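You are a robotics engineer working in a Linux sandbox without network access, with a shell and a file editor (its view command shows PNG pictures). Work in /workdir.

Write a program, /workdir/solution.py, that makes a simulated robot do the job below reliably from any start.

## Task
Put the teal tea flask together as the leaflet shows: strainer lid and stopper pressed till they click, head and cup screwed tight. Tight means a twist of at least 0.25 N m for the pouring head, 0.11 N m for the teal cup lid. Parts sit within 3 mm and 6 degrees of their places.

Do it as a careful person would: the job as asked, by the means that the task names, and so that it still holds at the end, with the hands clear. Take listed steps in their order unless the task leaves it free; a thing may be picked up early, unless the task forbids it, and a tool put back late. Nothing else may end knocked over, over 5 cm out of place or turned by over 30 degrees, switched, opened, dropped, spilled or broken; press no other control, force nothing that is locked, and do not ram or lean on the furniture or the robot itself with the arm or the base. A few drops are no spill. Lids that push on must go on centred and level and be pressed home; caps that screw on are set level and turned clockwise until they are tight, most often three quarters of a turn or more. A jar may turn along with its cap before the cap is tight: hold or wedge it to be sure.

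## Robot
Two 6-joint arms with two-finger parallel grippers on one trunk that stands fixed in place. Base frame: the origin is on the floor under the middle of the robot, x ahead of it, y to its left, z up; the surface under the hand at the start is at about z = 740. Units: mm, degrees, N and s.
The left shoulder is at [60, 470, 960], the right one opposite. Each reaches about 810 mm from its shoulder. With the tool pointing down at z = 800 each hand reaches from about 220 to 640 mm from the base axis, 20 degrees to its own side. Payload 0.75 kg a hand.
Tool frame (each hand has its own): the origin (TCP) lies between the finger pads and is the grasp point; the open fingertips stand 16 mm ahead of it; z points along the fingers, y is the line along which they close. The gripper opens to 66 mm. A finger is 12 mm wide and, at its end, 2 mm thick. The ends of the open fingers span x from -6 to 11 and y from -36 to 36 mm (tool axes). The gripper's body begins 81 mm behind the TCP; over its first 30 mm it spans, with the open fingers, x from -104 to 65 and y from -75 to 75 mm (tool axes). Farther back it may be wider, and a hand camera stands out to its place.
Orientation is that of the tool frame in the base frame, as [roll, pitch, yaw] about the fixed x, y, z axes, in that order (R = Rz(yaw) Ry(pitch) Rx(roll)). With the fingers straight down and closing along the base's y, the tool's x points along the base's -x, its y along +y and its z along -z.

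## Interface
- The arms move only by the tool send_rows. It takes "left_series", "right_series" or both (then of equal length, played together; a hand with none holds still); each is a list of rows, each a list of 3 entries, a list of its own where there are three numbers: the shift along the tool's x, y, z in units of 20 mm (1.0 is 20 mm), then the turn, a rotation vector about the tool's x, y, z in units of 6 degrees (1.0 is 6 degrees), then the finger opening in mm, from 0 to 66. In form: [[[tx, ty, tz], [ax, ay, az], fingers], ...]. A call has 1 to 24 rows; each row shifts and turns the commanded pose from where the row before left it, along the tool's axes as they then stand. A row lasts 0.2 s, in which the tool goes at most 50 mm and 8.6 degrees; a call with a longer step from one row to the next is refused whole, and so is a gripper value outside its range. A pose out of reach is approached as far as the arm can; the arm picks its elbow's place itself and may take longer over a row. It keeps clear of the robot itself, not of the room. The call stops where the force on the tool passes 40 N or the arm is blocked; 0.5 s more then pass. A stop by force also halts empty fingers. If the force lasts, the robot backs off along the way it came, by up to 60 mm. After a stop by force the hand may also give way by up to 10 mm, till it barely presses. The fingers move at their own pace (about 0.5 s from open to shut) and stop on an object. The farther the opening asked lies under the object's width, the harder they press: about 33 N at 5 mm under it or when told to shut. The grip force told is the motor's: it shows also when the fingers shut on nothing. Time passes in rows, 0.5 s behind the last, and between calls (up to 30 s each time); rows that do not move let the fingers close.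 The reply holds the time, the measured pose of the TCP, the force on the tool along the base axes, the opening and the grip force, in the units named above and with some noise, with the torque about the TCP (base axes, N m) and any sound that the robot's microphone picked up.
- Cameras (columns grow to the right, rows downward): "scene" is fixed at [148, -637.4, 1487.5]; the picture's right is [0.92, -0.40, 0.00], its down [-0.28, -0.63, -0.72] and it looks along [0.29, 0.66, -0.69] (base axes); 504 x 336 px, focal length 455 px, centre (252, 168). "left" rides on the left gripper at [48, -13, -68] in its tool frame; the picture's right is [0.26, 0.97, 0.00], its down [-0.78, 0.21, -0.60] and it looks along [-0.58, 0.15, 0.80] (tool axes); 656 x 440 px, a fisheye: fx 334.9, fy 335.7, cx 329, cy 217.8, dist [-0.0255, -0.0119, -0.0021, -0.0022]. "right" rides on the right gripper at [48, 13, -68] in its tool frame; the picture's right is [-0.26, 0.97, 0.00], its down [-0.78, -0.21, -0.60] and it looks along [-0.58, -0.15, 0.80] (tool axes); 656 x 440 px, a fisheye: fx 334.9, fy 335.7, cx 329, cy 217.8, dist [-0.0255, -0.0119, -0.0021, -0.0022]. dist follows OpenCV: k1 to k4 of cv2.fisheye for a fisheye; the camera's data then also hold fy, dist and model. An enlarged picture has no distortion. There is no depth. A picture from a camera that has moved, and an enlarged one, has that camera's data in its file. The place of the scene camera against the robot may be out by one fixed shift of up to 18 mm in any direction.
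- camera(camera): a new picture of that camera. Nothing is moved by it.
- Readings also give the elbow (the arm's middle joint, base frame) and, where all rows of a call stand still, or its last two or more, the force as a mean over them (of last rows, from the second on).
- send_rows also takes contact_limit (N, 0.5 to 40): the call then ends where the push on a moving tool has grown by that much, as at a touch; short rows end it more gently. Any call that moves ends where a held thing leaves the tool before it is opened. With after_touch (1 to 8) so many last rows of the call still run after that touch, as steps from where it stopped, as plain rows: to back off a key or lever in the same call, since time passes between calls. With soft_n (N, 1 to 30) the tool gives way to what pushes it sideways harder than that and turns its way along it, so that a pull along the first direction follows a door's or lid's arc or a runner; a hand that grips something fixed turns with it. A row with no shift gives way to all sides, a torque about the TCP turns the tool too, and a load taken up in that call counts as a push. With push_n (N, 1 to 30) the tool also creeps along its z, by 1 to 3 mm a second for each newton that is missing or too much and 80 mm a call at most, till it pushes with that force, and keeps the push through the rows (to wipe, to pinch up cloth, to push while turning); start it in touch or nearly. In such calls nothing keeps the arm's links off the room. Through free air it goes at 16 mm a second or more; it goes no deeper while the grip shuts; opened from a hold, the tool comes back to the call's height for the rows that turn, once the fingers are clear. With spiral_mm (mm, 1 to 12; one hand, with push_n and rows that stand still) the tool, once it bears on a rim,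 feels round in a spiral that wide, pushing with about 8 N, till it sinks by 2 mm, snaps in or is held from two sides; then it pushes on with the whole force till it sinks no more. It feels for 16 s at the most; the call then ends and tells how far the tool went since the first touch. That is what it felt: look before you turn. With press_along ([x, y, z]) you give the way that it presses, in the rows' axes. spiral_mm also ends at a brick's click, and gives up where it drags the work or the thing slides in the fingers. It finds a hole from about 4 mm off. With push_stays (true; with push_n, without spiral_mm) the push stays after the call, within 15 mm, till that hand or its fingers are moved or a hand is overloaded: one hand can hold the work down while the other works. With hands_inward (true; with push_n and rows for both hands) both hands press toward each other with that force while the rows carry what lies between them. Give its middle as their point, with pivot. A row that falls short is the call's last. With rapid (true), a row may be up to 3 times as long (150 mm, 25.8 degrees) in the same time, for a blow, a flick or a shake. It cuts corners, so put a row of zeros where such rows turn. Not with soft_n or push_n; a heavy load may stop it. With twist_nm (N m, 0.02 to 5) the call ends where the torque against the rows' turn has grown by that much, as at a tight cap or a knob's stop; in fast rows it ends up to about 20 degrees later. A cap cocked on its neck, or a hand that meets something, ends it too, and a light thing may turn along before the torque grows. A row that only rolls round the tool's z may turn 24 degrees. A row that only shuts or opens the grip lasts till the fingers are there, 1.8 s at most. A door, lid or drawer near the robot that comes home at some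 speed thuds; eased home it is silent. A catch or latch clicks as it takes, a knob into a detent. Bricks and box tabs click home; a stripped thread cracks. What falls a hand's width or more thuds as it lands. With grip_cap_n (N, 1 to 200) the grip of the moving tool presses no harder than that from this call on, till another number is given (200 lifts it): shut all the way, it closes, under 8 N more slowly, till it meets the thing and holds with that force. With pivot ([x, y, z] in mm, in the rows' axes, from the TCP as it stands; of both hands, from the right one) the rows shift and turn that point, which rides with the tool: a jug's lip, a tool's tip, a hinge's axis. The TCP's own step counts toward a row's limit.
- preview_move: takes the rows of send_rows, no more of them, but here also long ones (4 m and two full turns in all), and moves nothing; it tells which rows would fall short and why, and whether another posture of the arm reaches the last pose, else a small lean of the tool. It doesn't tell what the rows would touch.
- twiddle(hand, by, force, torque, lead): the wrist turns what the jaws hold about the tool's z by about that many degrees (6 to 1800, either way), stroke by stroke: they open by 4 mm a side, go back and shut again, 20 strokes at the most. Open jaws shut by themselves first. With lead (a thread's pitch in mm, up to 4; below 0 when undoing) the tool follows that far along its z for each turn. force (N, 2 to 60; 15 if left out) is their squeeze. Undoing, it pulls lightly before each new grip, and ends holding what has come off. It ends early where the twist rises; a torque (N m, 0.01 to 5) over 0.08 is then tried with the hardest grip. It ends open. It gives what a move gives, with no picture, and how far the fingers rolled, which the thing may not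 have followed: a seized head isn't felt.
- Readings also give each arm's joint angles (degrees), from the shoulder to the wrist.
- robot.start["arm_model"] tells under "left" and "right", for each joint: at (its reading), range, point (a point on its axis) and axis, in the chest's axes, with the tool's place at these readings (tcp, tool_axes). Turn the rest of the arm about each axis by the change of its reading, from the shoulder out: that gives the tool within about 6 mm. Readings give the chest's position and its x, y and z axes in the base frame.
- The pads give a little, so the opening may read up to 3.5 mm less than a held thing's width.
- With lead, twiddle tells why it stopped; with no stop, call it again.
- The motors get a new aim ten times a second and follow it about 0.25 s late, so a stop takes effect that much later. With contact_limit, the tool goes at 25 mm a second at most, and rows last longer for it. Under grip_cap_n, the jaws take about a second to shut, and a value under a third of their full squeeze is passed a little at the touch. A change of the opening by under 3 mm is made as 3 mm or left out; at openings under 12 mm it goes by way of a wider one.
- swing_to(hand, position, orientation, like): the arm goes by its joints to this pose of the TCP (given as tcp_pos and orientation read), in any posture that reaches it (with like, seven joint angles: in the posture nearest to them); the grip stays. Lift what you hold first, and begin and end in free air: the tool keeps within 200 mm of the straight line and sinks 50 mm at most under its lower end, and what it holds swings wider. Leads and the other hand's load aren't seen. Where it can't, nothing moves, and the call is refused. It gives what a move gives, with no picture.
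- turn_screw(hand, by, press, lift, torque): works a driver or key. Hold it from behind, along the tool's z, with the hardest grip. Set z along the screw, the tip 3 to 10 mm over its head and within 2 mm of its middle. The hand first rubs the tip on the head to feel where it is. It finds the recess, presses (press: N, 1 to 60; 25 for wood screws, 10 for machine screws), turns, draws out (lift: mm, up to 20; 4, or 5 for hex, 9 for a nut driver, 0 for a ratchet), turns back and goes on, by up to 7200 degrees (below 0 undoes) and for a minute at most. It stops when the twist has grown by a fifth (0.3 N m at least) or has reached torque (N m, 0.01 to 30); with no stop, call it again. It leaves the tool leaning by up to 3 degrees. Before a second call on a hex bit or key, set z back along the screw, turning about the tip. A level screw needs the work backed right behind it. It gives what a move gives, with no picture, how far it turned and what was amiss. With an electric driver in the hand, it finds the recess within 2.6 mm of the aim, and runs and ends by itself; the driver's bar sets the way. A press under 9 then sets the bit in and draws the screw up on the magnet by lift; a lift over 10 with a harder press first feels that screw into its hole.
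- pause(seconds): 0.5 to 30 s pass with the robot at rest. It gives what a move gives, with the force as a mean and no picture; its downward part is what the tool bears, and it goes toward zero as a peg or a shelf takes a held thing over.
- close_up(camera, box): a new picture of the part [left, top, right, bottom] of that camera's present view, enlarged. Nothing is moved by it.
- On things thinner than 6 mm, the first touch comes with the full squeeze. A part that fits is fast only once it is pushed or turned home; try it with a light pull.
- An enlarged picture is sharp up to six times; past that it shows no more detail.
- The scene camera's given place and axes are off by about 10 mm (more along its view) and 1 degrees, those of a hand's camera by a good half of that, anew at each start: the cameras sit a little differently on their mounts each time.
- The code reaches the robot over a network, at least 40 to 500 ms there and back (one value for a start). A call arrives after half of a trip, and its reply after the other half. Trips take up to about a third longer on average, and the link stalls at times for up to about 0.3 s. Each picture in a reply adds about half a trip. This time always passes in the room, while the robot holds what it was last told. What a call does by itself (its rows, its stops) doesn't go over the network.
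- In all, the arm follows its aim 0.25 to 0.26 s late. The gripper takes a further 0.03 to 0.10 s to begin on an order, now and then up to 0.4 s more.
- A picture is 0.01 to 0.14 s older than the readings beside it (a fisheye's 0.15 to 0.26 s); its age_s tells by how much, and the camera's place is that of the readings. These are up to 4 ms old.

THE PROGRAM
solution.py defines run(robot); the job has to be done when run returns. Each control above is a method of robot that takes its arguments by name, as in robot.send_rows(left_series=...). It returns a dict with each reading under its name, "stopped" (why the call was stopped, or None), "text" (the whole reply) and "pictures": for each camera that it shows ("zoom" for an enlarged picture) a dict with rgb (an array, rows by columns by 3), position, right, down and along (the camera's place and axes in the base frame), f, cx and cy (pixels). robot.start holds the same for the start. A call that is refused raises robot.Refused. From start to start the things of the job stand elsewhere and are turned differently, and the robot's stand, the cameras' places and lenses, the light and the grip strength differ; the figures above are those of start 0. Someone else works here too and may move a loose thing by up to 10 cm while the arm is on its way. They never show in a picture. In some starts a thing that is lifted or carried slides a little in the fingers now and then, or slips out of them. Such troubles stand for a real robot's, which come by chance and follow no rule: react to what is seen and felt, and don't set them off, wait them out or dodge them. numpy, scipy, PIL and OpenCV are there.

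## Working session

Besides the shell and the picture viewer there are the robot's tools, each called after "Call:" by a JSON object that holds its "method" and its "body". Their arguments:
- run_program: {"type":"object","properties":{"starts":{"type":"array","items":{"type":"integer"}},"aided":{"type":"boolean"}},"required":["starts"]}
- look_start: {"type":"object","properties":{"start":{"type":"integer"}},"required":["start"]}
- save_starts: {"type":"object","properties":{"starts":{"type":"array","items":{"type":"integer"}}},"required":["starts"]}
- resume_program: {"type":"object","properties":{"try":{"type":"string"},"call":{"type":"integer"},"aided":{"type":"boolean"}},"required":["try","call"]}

Start 0 reads:
t: 0.0
left_tcp_pos: [318.5, 155.5, 1058.0]
left_orientation: [179.4, -0.5, 179.9]
left_contact_force: [-0.3, 0.2, -0.2]
left_torque: [0.01, -0.03, 0.02]
left_gripper_width: 66.0
left_grasp_force: 0.1
left_joint angles: [50.6, 9.8, 0.0, 77.8, 0.0, 93.1, 50.5]
left_elbow: [129.8, 385.1, 1245.0]
right_tcp_pos: [263.8, -119.6, 1072.2]
right_orientation: [-179.5, -0.3, -179.9]
right_contact_force: [0.4, -0.2, 0.3]
right_torque: [-0.05, 0.0, 0.0]
right_gripper_width: 66.0
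right_grasp_force: 0.0
right_joint angles: [59.8, 9.6, 0.0, 75.4, 0.0, 95.6, 59.7]
right_elbow: [115.0, -375.8, 1246.1]
chest position: [0.1, -0.1, 960.1]
chest axes: [[1.0, 0.0, 0.0], [0.0, 1.0, 0.0], [0.0, 0.0, 1.0]]
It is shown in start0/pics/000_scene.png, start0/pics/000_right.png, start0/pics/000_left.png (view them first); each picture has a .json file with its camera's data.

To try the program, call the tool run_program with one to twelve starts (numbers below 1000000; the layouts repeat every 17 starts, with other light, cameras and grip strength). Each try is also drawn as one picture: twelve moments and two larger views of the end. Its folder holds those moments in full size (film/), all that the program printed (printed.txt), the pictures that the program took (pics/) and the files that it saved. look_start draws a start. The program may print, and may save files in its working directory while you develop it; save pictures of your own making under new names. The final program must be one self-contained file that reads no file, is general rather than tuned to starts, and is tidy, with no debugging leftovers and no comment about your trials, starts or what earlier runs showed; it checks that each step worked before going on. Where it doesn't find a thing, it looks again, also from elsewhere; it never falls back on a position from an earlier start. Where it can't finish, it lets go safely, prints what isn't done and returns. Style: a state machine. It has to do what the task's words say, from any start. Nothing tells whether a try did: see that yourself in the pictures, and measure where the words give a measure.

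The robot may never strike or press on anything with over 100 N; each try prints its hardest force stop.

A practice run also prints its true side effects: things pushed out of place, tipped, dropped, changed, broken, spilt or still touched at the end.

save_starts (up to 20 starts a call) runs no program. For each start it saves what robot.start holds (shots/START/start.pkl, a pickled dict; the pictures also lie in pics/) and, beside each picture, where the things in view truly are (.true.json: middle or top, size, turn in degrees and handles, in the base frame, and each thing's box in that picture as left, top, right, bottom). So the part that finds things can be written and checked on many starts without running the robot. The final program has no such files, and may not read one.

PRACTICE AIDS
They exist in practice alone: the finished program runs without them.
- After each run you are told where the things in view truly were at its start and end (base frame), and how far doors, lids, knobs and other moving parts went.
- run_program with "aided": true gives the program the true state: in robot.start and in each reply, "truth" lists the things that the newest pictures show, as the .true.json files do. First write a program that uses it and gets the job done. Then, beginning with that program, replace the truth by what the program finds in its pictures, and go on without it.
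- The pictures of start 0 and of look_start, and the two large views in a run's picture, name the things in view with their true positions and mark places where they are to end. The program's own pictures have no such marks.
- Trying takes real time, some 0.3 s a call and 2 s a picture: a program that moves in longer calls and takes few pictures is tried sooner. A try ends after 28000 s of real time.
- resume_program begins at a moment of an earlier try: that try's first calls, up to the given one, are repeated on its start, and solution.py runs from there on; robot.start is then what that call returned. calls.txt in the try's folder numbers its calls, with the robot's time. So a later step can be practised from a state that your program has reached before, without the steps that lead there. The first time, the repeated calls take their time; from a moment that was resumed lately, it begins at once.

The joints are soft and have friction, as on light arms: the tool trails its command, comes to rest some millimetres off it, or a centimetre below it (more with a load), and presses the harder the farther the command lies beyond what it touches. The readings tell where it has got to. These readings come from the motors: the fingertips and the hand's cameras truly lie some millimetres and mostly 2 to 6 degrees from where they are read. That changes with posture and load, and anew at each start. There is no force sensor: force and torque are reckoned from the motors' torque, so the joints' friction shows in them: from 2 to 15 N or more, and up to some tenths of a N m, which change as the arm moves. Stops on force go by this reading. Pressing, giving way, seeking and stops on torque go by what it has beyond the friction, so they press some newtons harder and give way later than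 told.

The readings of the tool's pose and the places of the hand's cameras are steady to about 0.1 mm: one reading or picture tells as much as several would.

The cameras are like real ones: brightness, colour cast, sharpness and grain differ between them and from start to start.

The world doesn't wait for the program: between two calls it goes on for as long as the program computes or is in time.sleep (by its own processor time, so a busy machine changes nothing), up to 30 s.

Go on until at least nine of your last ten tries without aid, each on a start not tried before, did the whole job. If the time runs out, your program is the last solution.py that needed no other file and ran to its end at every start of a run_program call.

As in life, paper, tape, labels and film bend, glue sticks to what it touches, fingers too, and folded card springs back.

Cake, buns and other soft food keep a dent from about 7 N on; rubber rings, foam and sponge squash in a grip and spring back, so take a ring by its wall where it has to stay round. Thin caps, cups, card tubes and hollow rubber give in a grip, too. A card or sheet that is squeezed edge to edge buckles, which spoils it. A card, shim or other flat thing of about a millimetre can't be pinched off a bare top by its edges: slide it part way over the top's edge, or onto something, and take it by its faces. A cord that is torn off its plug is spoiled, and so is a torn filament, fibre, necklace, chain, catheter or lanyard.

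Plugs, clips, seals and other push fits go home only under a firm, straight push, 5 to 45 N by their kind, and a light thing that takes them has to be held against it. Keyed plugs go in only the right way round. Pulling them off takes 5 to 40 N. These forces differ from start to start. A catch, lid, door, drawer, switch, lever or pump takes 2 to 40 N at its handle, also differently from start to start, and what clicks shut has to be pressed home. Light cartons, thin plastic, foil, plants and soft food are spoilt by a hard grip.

```bash
cd /workdir; ls -laR . | head -50; cat start0/pics/*.json; nproc; free -g; python3 -c "import sys, cv2, numpy, scipy; print(sys.version, cv2.__version__, numpy.__version__, scipy.__version__)"; pip list 2>/dev/null
```

```text
.:
total 16
drwxr-xr-x  4 agent agent 4096 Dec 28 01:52 .
drwxr-xr-x 22 root  root  4096 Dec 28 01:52 ..
drwxr-xr-x  2 agent agent 4096 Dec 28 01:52 pics
drwxr-xr-x  3 agent agent 4096 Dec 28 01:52 start0

./pics:
total 8
drwxr-xr-x 2 agent agent 4096 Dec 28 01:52 .
drwxr-xr-x 4 agent agent 4096 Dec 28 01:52 ..

./start0:
total 12
drwxr-xr-x 3 agent agent 4096 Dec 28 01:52 .
drwxr-xr-x 4 agent agent 4096 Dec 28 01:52 ..
drwxr-xr-x 2 agent agent 4096 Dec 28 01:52 pics

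./start0/pics:
total 1012
drwxr-xr-x 2 agent agent   4096 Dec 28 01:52 .
drwxr-xr-x 3 agent agent   4096 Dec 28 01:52 ..
-rw-r--r-- 1 agent agent    275 Jan  1  1970 000_left.json
-rw-r--r-- 1 agent agent 380945 Jan  1  1970 000_left.png
-rw-r--r-- 1 agent agent    278 Jan  1  1970 000_right.json
-rw-r--r-- 1 agent agent 345467 Jan  1  1970 000_right.png
-rw-r--r-- 1 agent agent    195 Jan  1  1970 000_scene.json
-rw-r--r-- 1 agent agent 278894 Jan  1  1970 000_scene.png
{"position": [272.0, 141.9, 1125.6], "right": [-0.2557, 0.9667, 0.0095], "down": [0.7804, 0.2006, 0.5922], "along": [0.5706, 0.1588, -0.8057], "f": 334.9, "cx": 329.0, "cy": 217.8, "fy": 335.7, "dist": [-0.0255, -0.0119, -0.0021, -0.0022], "model": "fisheye", "age_s": 0.248}{"position": [216.4, -106.4, 1139.5], "right": [0.2543, 0.9671, -0.0119], "down": [0.7786, -0.1974, 0.5956], "along": [0.5736, -0.1607, -0.8032], "f": 334.9, "cx": 329.0, "cy": 217.8, "fy": 335.7, "dist": [-0.0255, -0.0119, -0.0021, -0.0022], "model": "fisheye", "age_s": 0.202}{"position": [148.0, -637.4, 1487.5], "right": [0.916, -0.4013, 0.0], "down": [-0.2776, -0.6337, -0.722], "along": [0.2897, 0.6613, -0.6919], "f": 454.7, "cx": 252.0, "cy": 168.0, "age_s": 0.026}2
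               total        used        free      shared  buff/cache   available
Mem:               3           0           3           0           0           3
Swap:              0           0           0
3.13.15 (main, Aug  5 2026, 12:25:43) [GCC 15.3.0] 4.12.0 2.3.5 1.16.1
```

View /workdir/start0/pics/000_scene.png

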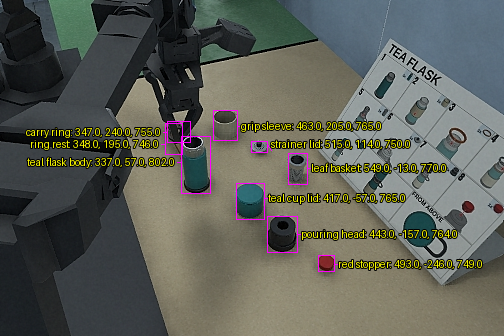

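View /workdir/start0/pics/000_right.png

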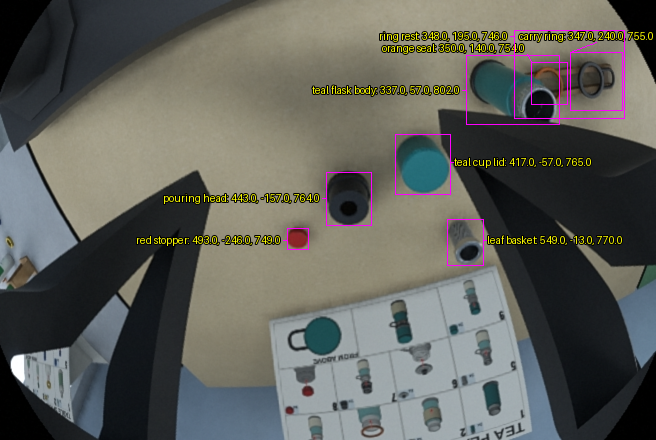

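View /workdir/start0/pics/000_left.png

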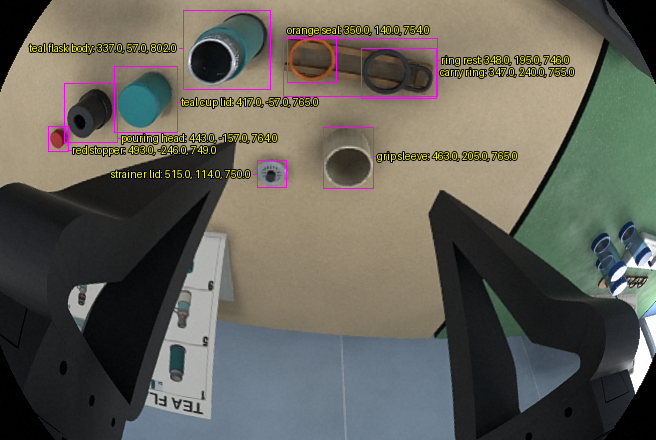

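Call:
{"method": "save_starts", "body": {"starts": [0,1,2,3,4,5,6,7,8,9,10,11,12,13,14,15,16]}}

```text
shots/0: start.pkl, pics/000_scene.true.json, pics/000_right.true.json, pics/000_left.true.json
shots/1: start.pkl, pics/000_scene.true.json, pics/000_right.true.json, pics/000_left.true.json
shots/2: start.pkl, pics/000_scene.true.json, pics/000_right.true.json, pics/000_left.true.json
shots/3: start.pkl, pics/000_scene.true.json, pics/000_right.true.json, pics/000_left.true.json
shots/4: start.pkl, pics/000_scene.true.json, pics/000_right.true.json, pics/000_left.true.json
shots/5: start.pkl, pics/000_scene.true.json, pics/000_right.true.json, pics/000_left.true.json
shots/6: start.pkl, pics/000_scene.true.json, pics/000_right.true.json, pics/000_left.true.json
shots/7: start.pkl, pics/000_scene.true.json, pics/000_right.true.json, pics/000_left.true.json
shots/8: start.pkl, pics/000_scene.true.json, pics/000_right.true.json, pics/000_left.true.json
shots/9: start.pkl, pics/000_scene.true.json, pics/000_right.true.json, pics/000_left.true.json
shots/10: start.pkl, pics/000_scene.true.json, pics/000_right.true.json, pics/000_left.true.json
shots/11: start.pkl, pics/000_scene.true.json, pics/000_right.true.json, pics/000_left.true.json
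shots/12: start.pkl, pics/000_scene.true.json, pics/000_right.true.json, pics/000_left.true.json
shots/13: start.pkl, pics/000_scene.true.json, pics/000_right.true.json, pics/000_left.true.json
shots/14: start.pkl, pics/000_scene.true.json, pics/000_right.true.json, pics/000_left.true.json
shots/15: start.pkl, pics/000_scene.true.json, pics/000_right.true.json, pics/000_left.true.json
shots/16: start.pkl, pics/000_scene.true.json, pics/000_right.true.json, pics/000_left.true.json
```

```bash
cd /workdir; cat > solution.py <<'EOF'
import numpy as np
from PIL import Image
def run(robot):
    print(robot.start['text'])
    print({k:(v if k not in('pictures','text') else None) for k,v in robot.start.items()})
    r=robot.close_up(camera='scene', box=[320,30,504,290])
    print(r['text'])
    print({k:v for k,v in r['pictures']['zoom'].items() if k!='rgb'})
    r=robot.close_up(camera='scene', box=[340,50,450,150])
    r=robot.close_up(camera='scene', box=[400,80,504,200])
    r=robot.close_up(camera='scene', box=[320,110,430,210])
    r=robot.close_up(camera='scene', box=[380,160,504,290])
    r=robot.close_up(camera='scene', box=[150,100,350,280])
    r=robot.close_up(camera='right', box=[260,260,540,440])
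    print({k:v for k,v in r['pictures']['zoom'].items() if k!='rgb'})
    r=robot.close_up(camera='left', box=[170,0,450,200])
EOF
```

```text
(no output)
```

Call:
{"method": "run_program", "body": {"starts": [0], "aided": true}}

```text
start 0: the program ran to its end; ended at 5 s after 8 calls; force stops 0; side effects: none; picture: runs/002_start0/film.png
truly, at the start (base frame, mm): teal flask body middle [337.0, 57.0, 802.0], turned -6.0 degrees; grip sleeve middle [463.0, 205.0, 765.0], turned 173.0 degrees; orange seal middle [350.0, 140.0, 754.0], turned -88.0 degrees; carry ring middle [347.0, 240.0, 755.0], turned 92.0 degrees; leaf basket middle [549.0, -13.0, 770.0], turned 101.0 degrees; strainer lid middle [515.0, 114.0, 750.0], turned -171.0 degrees; pouring head middle [443.0, -157.0, 764.0], turned 158.0 degrees; red stopper middle [493.0, -246.0, 749.0], turned -60.0 degrees; teal cup lid middle [417.0, -57.0, 765.0], turned 156.0 degrees; ring rest middle [348.0, 195.0, 746.0], turned -88.0 degrees
truly, at the end (base frame, mm): teal flask body middle [337.0, 57.0, 802.0], turned -6.0 degrees; grip sleeve middle [463.0, 205.0, 765.0], turned 173.0 degrees; orange seal middle [350.0, 140.0, 754.0], turned -88.0 degrees; carry ring middle [347.0, 240.0, 755.0], turned 92.0 degrees; leaf basket middle [549.0, -13.0, 770.0], turned 101.0 degrees; strainer lid middle [515.0, 114.0, 750.0], turned -171.0 degrees; pouring head middle [443.0, -157.0, 764.0], turned 158.0 degrees; red stopper middle [493.0, -246.0, 749.0], turned -60.0 degrees; teal cup lid middle [417.0, -57.0, 765.0], turned 156.0 degrees; ring rest middle [348.0, 195.0, 746.0], turned -88.0 degrees
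centre': [443.0, -157.0, 764.0], 'size': [58.0, 58.0, 48.0], 'yaw': 158.0, 'tilt': 0, 'foot_top_z': [740.0, 788.0]}, {'name': 'red stopper', 'centre': [493.0, -246.0, 749.0], 'size': [30.0, 30.0, 18.0], 'yaw': -60.0, 'tilt': 0, 'foot_top_z': [740.0, 758.0]}, {'name': 'teal cup lid', 'centre': [417.0, -57.0, 765.0], 'size': [58.0, 58.0, 51.0], 'yaw': 156.0, 'tilt': 0, 'foot_top_z': [740.0, 791.0]}, {'name': 'ring rest', 'centre': [348.0, 195.0, 746.0], 'size': [170.0, 38.0, 12.0], 'yaw': -88.0, 'tilt': 0, 'foot_top_z': [740.0, 752.0]}], 'pictures': None, 'arm_model': {'left': {'at': [50.56, 9.83, 0.0, 77.8, 0.04, 93.12, 50.46], 'range': [[-175.0, 175.0], [-104.0, 70.0], [0.0, 0.0], [2.0, 178.0], [-175.0, 175.0], [-105.0, 126.0], [-175.0, 175.0]], 'point': [[60.0, 470.0, -48.1], [60.0, 470.0, 0.0], [60.0, 470.0, 0.0], [129.8, 385.1, 285.4], [256.8, 230.8, 293.7], [320.2, 153.6, 297.8], [319.3, 154.6, 193.1]], 'axis': [[0.0, 0.0, -1.0], [0.7723, 0.6353, 0.0], [0.0, 0.0, 0.0], [0.7723, 0.6353, 0.0], [-0.6347, 0.7716, -0.0414], [0.7723, 0.6352, -0.0007], [0.0088, -0.0097, 0.9999]], 'slides': [False, False, False, False, False, False, False], 'tcp': [318.5, 155.6, 98.1], 'tool_axes': [[-1.0, 0.0009, 0.008], [0.001, 1.0, 0.0097], [-0.008, 0.0097, -0.9999]]}, 'right': {'at': [59.79, 9.61, 0.0, 75.4, -0.01, 95.6, 59.69], 'range': [[-175.0, 175.0], [-104.0, 70.0], [0.0, 0.0], [2.0, 178.0], [-175.0, 175.0], [-105.0, 126.0], [-175.0, 175.0]], 'point': [[60.0, -470.0, -48.0], [60.0, -470.0, 0.0], [60.0, -470.0, 0.0], [114.7, -376.0, 285.8], [215.0, -203.8, 303.2], [265.1, -117.7, 311.9], [264.5, -118.6, 207.2]], 'axis': [[0.0, 0.0, 1.0], [-0.8642, 0.5031, 0.0], [0.0, 0.0, 0.0], [-0.8642, 0.5031, 0.0], [0.5012, 0.861, 0.087], [-0.8642, 0.5031, -0.0001], [-0.0052, -0.0092, -0.9999]], 'slides':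 [False, False, False, False, False, False, False], 'tcp': [264.1, -119.5, 112.2], 'tool_axes': [[-1.0, -0.001, 0.0045], [-0.0011, 1.0, -0.0092], [-0.0045, -0.0092, -0.9999]]}}}
1.29 times; it has an f, cx and cy of its own
{'position': array([ 148. , -637.4, 1487.5]), 'right': array([ 0.916 , -0.4013,  0.    ]), 'down': array([-0.2776, -0.6337, -0.722 ]), 'along': array([ 0.2897,  0.6613, -0.6919]), 'f': 587.6, 'cx': 178.3, 'cy': 178.3, 'age_s': 0.028}
{'position': array([ 216.7, -106.5, 1140.4]), 'right': array([ 0.2549,  0.9669, -0.0113]), 'down': array([ 0.7784, -0.1983,  0.5957]), 'along': array([ 0.5737, -0.1606, -0.8032]), 'f': 541.6, 'cx': 136.6, 'cy': 20.4, 'age_s': 0.204}
```

```bash
cd /workdir; ls -R runs; cat runs/002_start0/printed.txt | head -c 5000; echo; cat runs/002_start0/calls.txt; cat shots/0/pics/000_left.true.json; python3 -c "
from PIL import Image; import glob
for f in sorted(glob.glob('runs/002_start0/pics/*.png')): print(f, Image.open(f).size)"
```

```text
runs:
002_start0

runs/002_start0:
calls.txt
film
film.png
pics
printed.txt
solution.py

runs/002_start0/film:
00_0s.png
01_0s.png
02_0s.png
03_5s.png
04_5s.png
05_5s.png
06_5s.png
07_5s.png
08_5s.png
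09_5s.png
10_5s.png
11_5s.png

runs/002_start0/pics:
000_left.json
000_left.png
000_right.json
000_right.png
000_scene.json
000_scene.png
001_zoom.json
001_zoom.png
002_zoom.json
002_zoom.png
003_zoom.json
003_zoom.png
004_zoom.json
004_zoom.png
005_zoom.json
005_zoom.png
006_zoom.json
006_zoom.png
007_zoom.json
007_zoom.png
008_zoom.json
008_zoom.png
t: 0.0
left_tcp_pos: [318.5, 155.5, 1058.0]
left_orientation: [179.4, -0.5, 179.9]
left_contact_force: [-0.3, 0.2, -0.2]
left_torque: [0.01, -0.03, 0.02]
left_gripper_width: 66.0
left_grasp_force: 0.1
left_joint angles: [50.6, 9.8, 0.0, 77.8, 0.0, 93.1, 50.5]
left_elbow: [129.8, 385.1, 1245.0]
right_tcp_pos: [263.8, -119.6, 1072.2]
right_orientation: [-179.5, -0.3, -179.9]
right_contact_force: [0.4, -0.2, 0.3]
right_torque: [-0.05, 0.0, 0.0]
right_gripper_width: 66.0
right_grasp_force: 0.0
right_joint angles: [59.8, 9.6, 0.0, 75.4, 0.0, 95.6, 59.7]
right_elbow: [115.0, -375.8, 1246.1]
chest position: [0.1, -0.1, 960.1]
chest axes: [[1.0, 0.0, 0.0], [0.0, 1.0, 0.0], [0.0, 0.0, 1.0]]
{'stopped': None, 'text': None, 't': 0.0, 'left_tcp_pos': [318.5, 155.5, 1058.0], 'left_orientation': [179.4, -0.5, 179.9], 'left_contact_force': [-0.3, 0.2, -0.2], 'left_torque': [0.01, -0.03, 0.02], 'left_gripper_width': 66.0, 'left_grasp_force': 0.1, 'left_joint angles': [50.6, 9.8, 0.0, 77.8, 0.0, 93.1, 50.5], 'left_elbow': [129.8, 385.1, 1245.0], 'right_tcp_pos': [263.8, -119.6, 1072.2], 'right_orientation': [-179.5, -0.3, -179.9], 'right_contact_force': [0.4, -0.2, 0.3], 'right_torque': [-0.05, 0.0, 0.0], 'right_gripper_width': 66.0, 'right_grasp_force': 0.0, 'right_joint angles': [59.8, 9.6, 0.0, 75.4, 0.0, 95.6, 59.7], 'right_elbow': [115.0, -375.8, 1246.1], 'chest position': [0.1, -0.1, 960.1], 'chest axes': [[1.0, 0.0, 0.0], [0.0, 1.0,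 0.0], [0.0, 0.0, 1.0]], 'truth': [{'name': 'teal flask body', 'centre': [337.0, 57.0, 802.0], 'size': [58.0, 58.0, 124.0], 'yaw': -6.0, 'tilt': 0, 'foot_top_z': [740.0, 864.0]}, {'name': 'grip sleeve', 'centre': [463.0, 205.0, 765.0], 'size': [59.0, 59.0, 50.0], 'yaw': 173.0, 'tilt': 0, 'foot_top_z': [740.0, 790.0]}, {'name': 'orange seal', 'centre': [350.0, 140.0, 754.0], 'size': [52.0, 52.0, 4.0], 'yaw': -88.0, 'tilt': 0, 'foot_top_z': [752.0, 756.0]}, {'name': 'carry ring', 'centre': [347.0, 240.0, 755.0], 'size': [84.0, 55.0, 6.0], 'yaw': 92.0, 'tilt': 0, 'foot_top_z': [752.0, 758.0]}, {'name': 'leaf basket', 'centre': [549.0, -13.0, 770.0], 'size': [41.0, 41.0, 60.0], 'yaw': 101.0, 'tilt': 0, 'foot_top_z': [740.0, 800.0]}, {'name': 'strainer lid', 'centre': [515.0, 114.0, 750.0], 'size': [41.0, 41.0, 21.0], 'yaw': -171.0, 'tilt': 0, 'foot_top_z': [740.0, 761.0]}, {'name': 'pouring head', 'centre': [443.0, -157.0, 764.0], 'size': [58.0, 58.0, 48.0], 'yaw': 158.0, 'tilt': 0, 'foot_top_z': [740.0, 788.0]}, {'name': 'red stopper', 'centre': [493.0, -246.0, 749.0], 'size': [30.0, 30.0, 18.0], 'yaw': -60.0, 'tilt': 0, 'foot_top_z': [740.0, 758.0]}, {'name': 'teal cup lid', 'centre': [417.0, -57.0, 765.0], 'size': [58.0, 58.0, 51.0], 'yaw': 156.0, 'tilt': 0, 'foot_top_z': [740.0, 791.0]}, {'name': 'ring rest', 'centre': [348.0, 195.0, 746.0], 'size': [170.0, 38.0, 12.0], 'yaw': -88.0, 'tilt': 0, 'foot_top_z': [740.0, 752.0]}], 'pictures': None, 'arm_model': {'left': {'at': [50.56, 9.83, 0.0, 77.8, 0.04, 93.12, 50.46], 'range': [[-175.0, 175.0], [-104.0, 70.0], [0.0, 0.0], [2.0, 178.0], [-175.0, 175.0], [-105.0, 126.0], [-175.0, 175.0]], 'point': [[60.0, 470.0, -48.1], [60.0, 470.0, 0.0], [60.0, 470.0, 0.0], [129.8, 385.1, 285.4], [256.8, 230.8, 293.7], [320.2, 153.6, 297.8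], [319.3, 154.6, 193.1]], 'axis': [[0.0, 0.0, -1.0], [0.7723, 0.6353, 0.0], [0.0, 0.0, 0.0], [0.7723, 0.6353, 0.0], [-0.6347, 0.7716, -0.0414], [0.7723, 0.6352, -0.0007], [0.0088, -0.0097, 0.9999]], 'slides': [False, False, False, False, False, False, False], 'tcp': [318.5, 155.6, 98.1], 'tool_axes': [[-1.0, 0.0009, 0.008], [0.001, 1.0, 0.0097], [-0.008, 0.0097, -0.9999]]}, 'right': {'at': [59.79, 9.61, 0.0, 75.4, -0.01, 95.6, 59.69], 'range': [[-175.0, 175.0], [-104.0, 70.0], [0.0, 0.0], [2.0, 178.0], [-175.0, 175.0], [-105.0, 126.0], [-175.0, 175.0]], 'point': [[60.0, -470.0, -48.0], [60.0, -470.0, 0.0], [60.0, -470.0, 0.0], [114.7, -376.0, 285.8], [215.0, -203.8, 303.2], [265.1, -117.7, 311.9], [264.5, -118.6, 207.2]], 'axis': [[0.0, 0.0, 1.0], [-0.8642, 0.5031, 0.0], [0.0, 0.0, 0.0], [-0.8642, 0.5031, 0.0], [0.5012, 0.861, 0.087], [-0.8642, 0.5031, -0.0001], [-0.0052, -0.0092, -0.9999]], 'slides': [False, False, False, False, False, False, False], 'tcp': [264.1, -119.5, 112.2], 'tool_axes': [[-1.0, -0.001, 0.0045], [-0.0011, 1.0, -0.0092], [-0.0045, -0.0092, -0.9999]]}}}
1.29 times; it has an f, cx and cy of its own
{'position': array([ 148. , -637.4, 1487.5]), 'right': array([ 0.916 , -0.4013,  0.    ]), 'down': array([-0.2776, -0.6337, -0.722 ]), 'along': array([ 0.2897,  0.6613, -0.6919]), 'f': 587.6, 'cx': 178.3, 'cy': 178.3, 'age_s': 0.028}
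{'position': array([ 216.7, -106.5, 1140.4]), 'right': array([ 0.2549,  0.9669, -0.0113]), 'down': array([ 0.7784, -0.1983,  0.5957]), 'along': array([ 0.5737, -0.1606, -0.8032]), 'f': 541.6, 'cx': 136.6, 'cy': 20.4, 'age_s': 0.204}

1 0.3 s close_up
2 0.9 s close_up
3 1.6 s close_up
4 2.3 s close_up
5 3.0 s close_up
6 3.6 s close_up
7 4.3 s close_up
8 5.0 s close_up
{"time_s": 0.0, "things": [{"name": "teal flask body", "centre": [337.0, 57.0, 802.0], "size": [58.0, 58.0, 124.0], "yaw": -6.0, "tilt": 0, "foot_top_z": [740.0, 864.0], "box": [183, 10, 270, 89]}, {"name": "grip sleeve", "centre": [463.0, 205.0, 765.0], "size": [59.0, 59.0, 50.0], "yaw": 173.0, "tilt": 0, "foot_top_z": [740.0, 790.0], "box": [323, 127, 373, 188]}, {"name": "orange seal", "centre": [350.0, 140.0, 754.0], "size": [52.0, 52.0, 4.0], "yaw": -88.0, "tilt": 0, "foot_top_z": [752.0, 756.0], "box": [287, 36, 336, 82]}, {"name": "carry ring", "centre": [347.0, 240.0, 755.0], "size": [84.0, 55.0, 6.0], "yaw": 92.0, "tilt": 0, "foot_top_z": [752.0, 758.0], "box": [361, 48, 436, 98]}, {"name": "leaf basket", "centre": [549.0, -13.0, 770.0], "size": [41.0, 41.0, 60.0], "yaw": 101.0, "tilt": 0, "foot_top_z": [740.0, 800.0]}, {"name": "strainer lid", "centre": [515.0, 114.0, 750.0], "size": [41.0, 41.0, 21.0], "yaw": -171.0, "tilt": 0, "foot_top_z": [740.0, 761.0], "box": [257, 160, 286, 187]}, {"name": "pouring head", "centre": [443.0, -157.0, 764.0], "size": [58.0, 58.0, 48.0], "yaw": 158.0, "tilt": 0, "foot_top_z": [740.0, 788.0], "box": [64, 83, 117, 142]}, {"name": "red stopper", "centre": [493.0, -246.0, 749.0], "size": [30.0, 30.0, 18.0], "yaw": -60.0, "tilt": 0, "foot_top_z": [740.0, 758.0], "box": [48, 126, 68, 151]}, {"name": "teal cup lid", "centre": [417.0, -57.0, 765.0], "size": [58.0, 58.0,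 51.0], "yaw": 156.0, "tilt": 0, "foot_top_z": [740.0, 791.0], "box": [114, 66, 177, 132]}, {"name": "ring rest", "centre": [348.0, 195.0, 746.0], "size": [170.0, 38.0, 12.0], "yaw": -88.0, "tilt": 0, "foot_top_z": [740.0, 752.0], "box": [283, 38, 437, 96]}]}runs/002_start0/pics/000_left.png (656, 440)
runs/002_start0/pics/000_right.png (656, 440)
runs/002_start0/pics/000_scene.png (504, 336)
runs/002_start0/pics/001_zoom.png (504, 336)
runs/002_start0/pics/002_zoom.png (504, 336)
runs/002_start0/pics/003_zoom.png (504, 336)
runs/002_start0/pics/004_zoom.png (504, 336)
runs/002_start0/pics/005_zoom.png (504, 336)
runs/002_start0/pics/006_zoom.png (504, 336)
runs/002_start0/pics/007_zoom.png (656, 656)
runs/002_start0/pics/008_zoom.png (656, 656)
```

View /workdir/runs/002_start0/film.png

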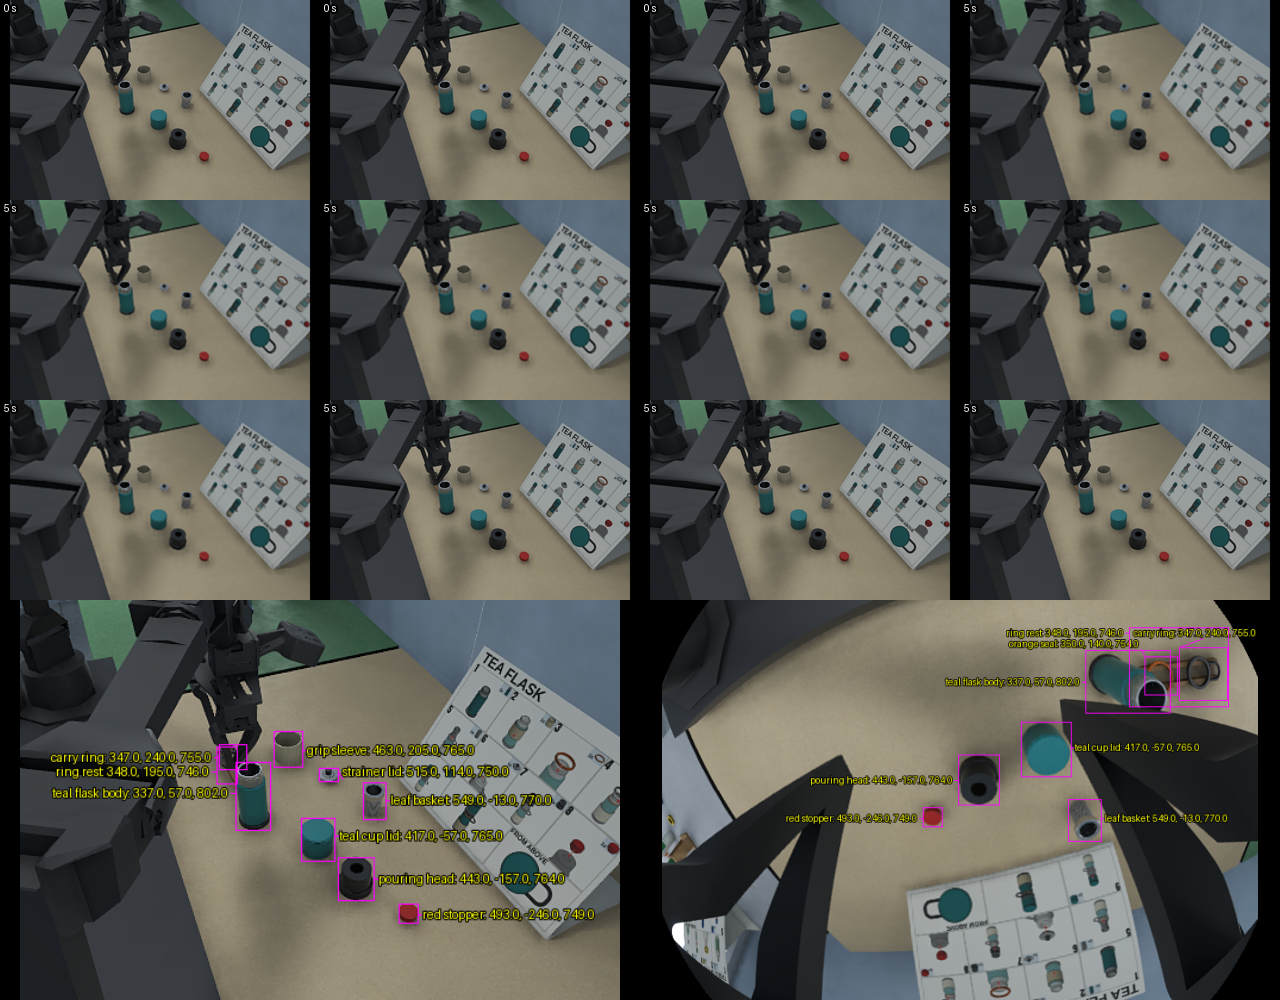

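```bash
cd /workdir; python3 -c "
from PIL import Image
ims=[Image.open(f'runs/002_start0/pics/00{i}_zoom.png') for i in range(1,7)]
W=Image.new('RGB',(1008*1,336*3))
for i,m in enumerate(ims): W.paste(m,((i%2)*504,(i//2)*336))
W=W.resize((1512,1512),Image.LANCZOS)
W.save('/tmp/a.png')
ims=[Image.open(f'runs/002_start0/pics/00{i}_zoom.png') for i in range(7,9)]
W=Image.new('RGB',(1312,656))
for i,m in enumerate(ims): W.paste(m.rotate(180),(i*656,0))
W.save('/tmp/b.png')
"
```

```text
(no output)
```

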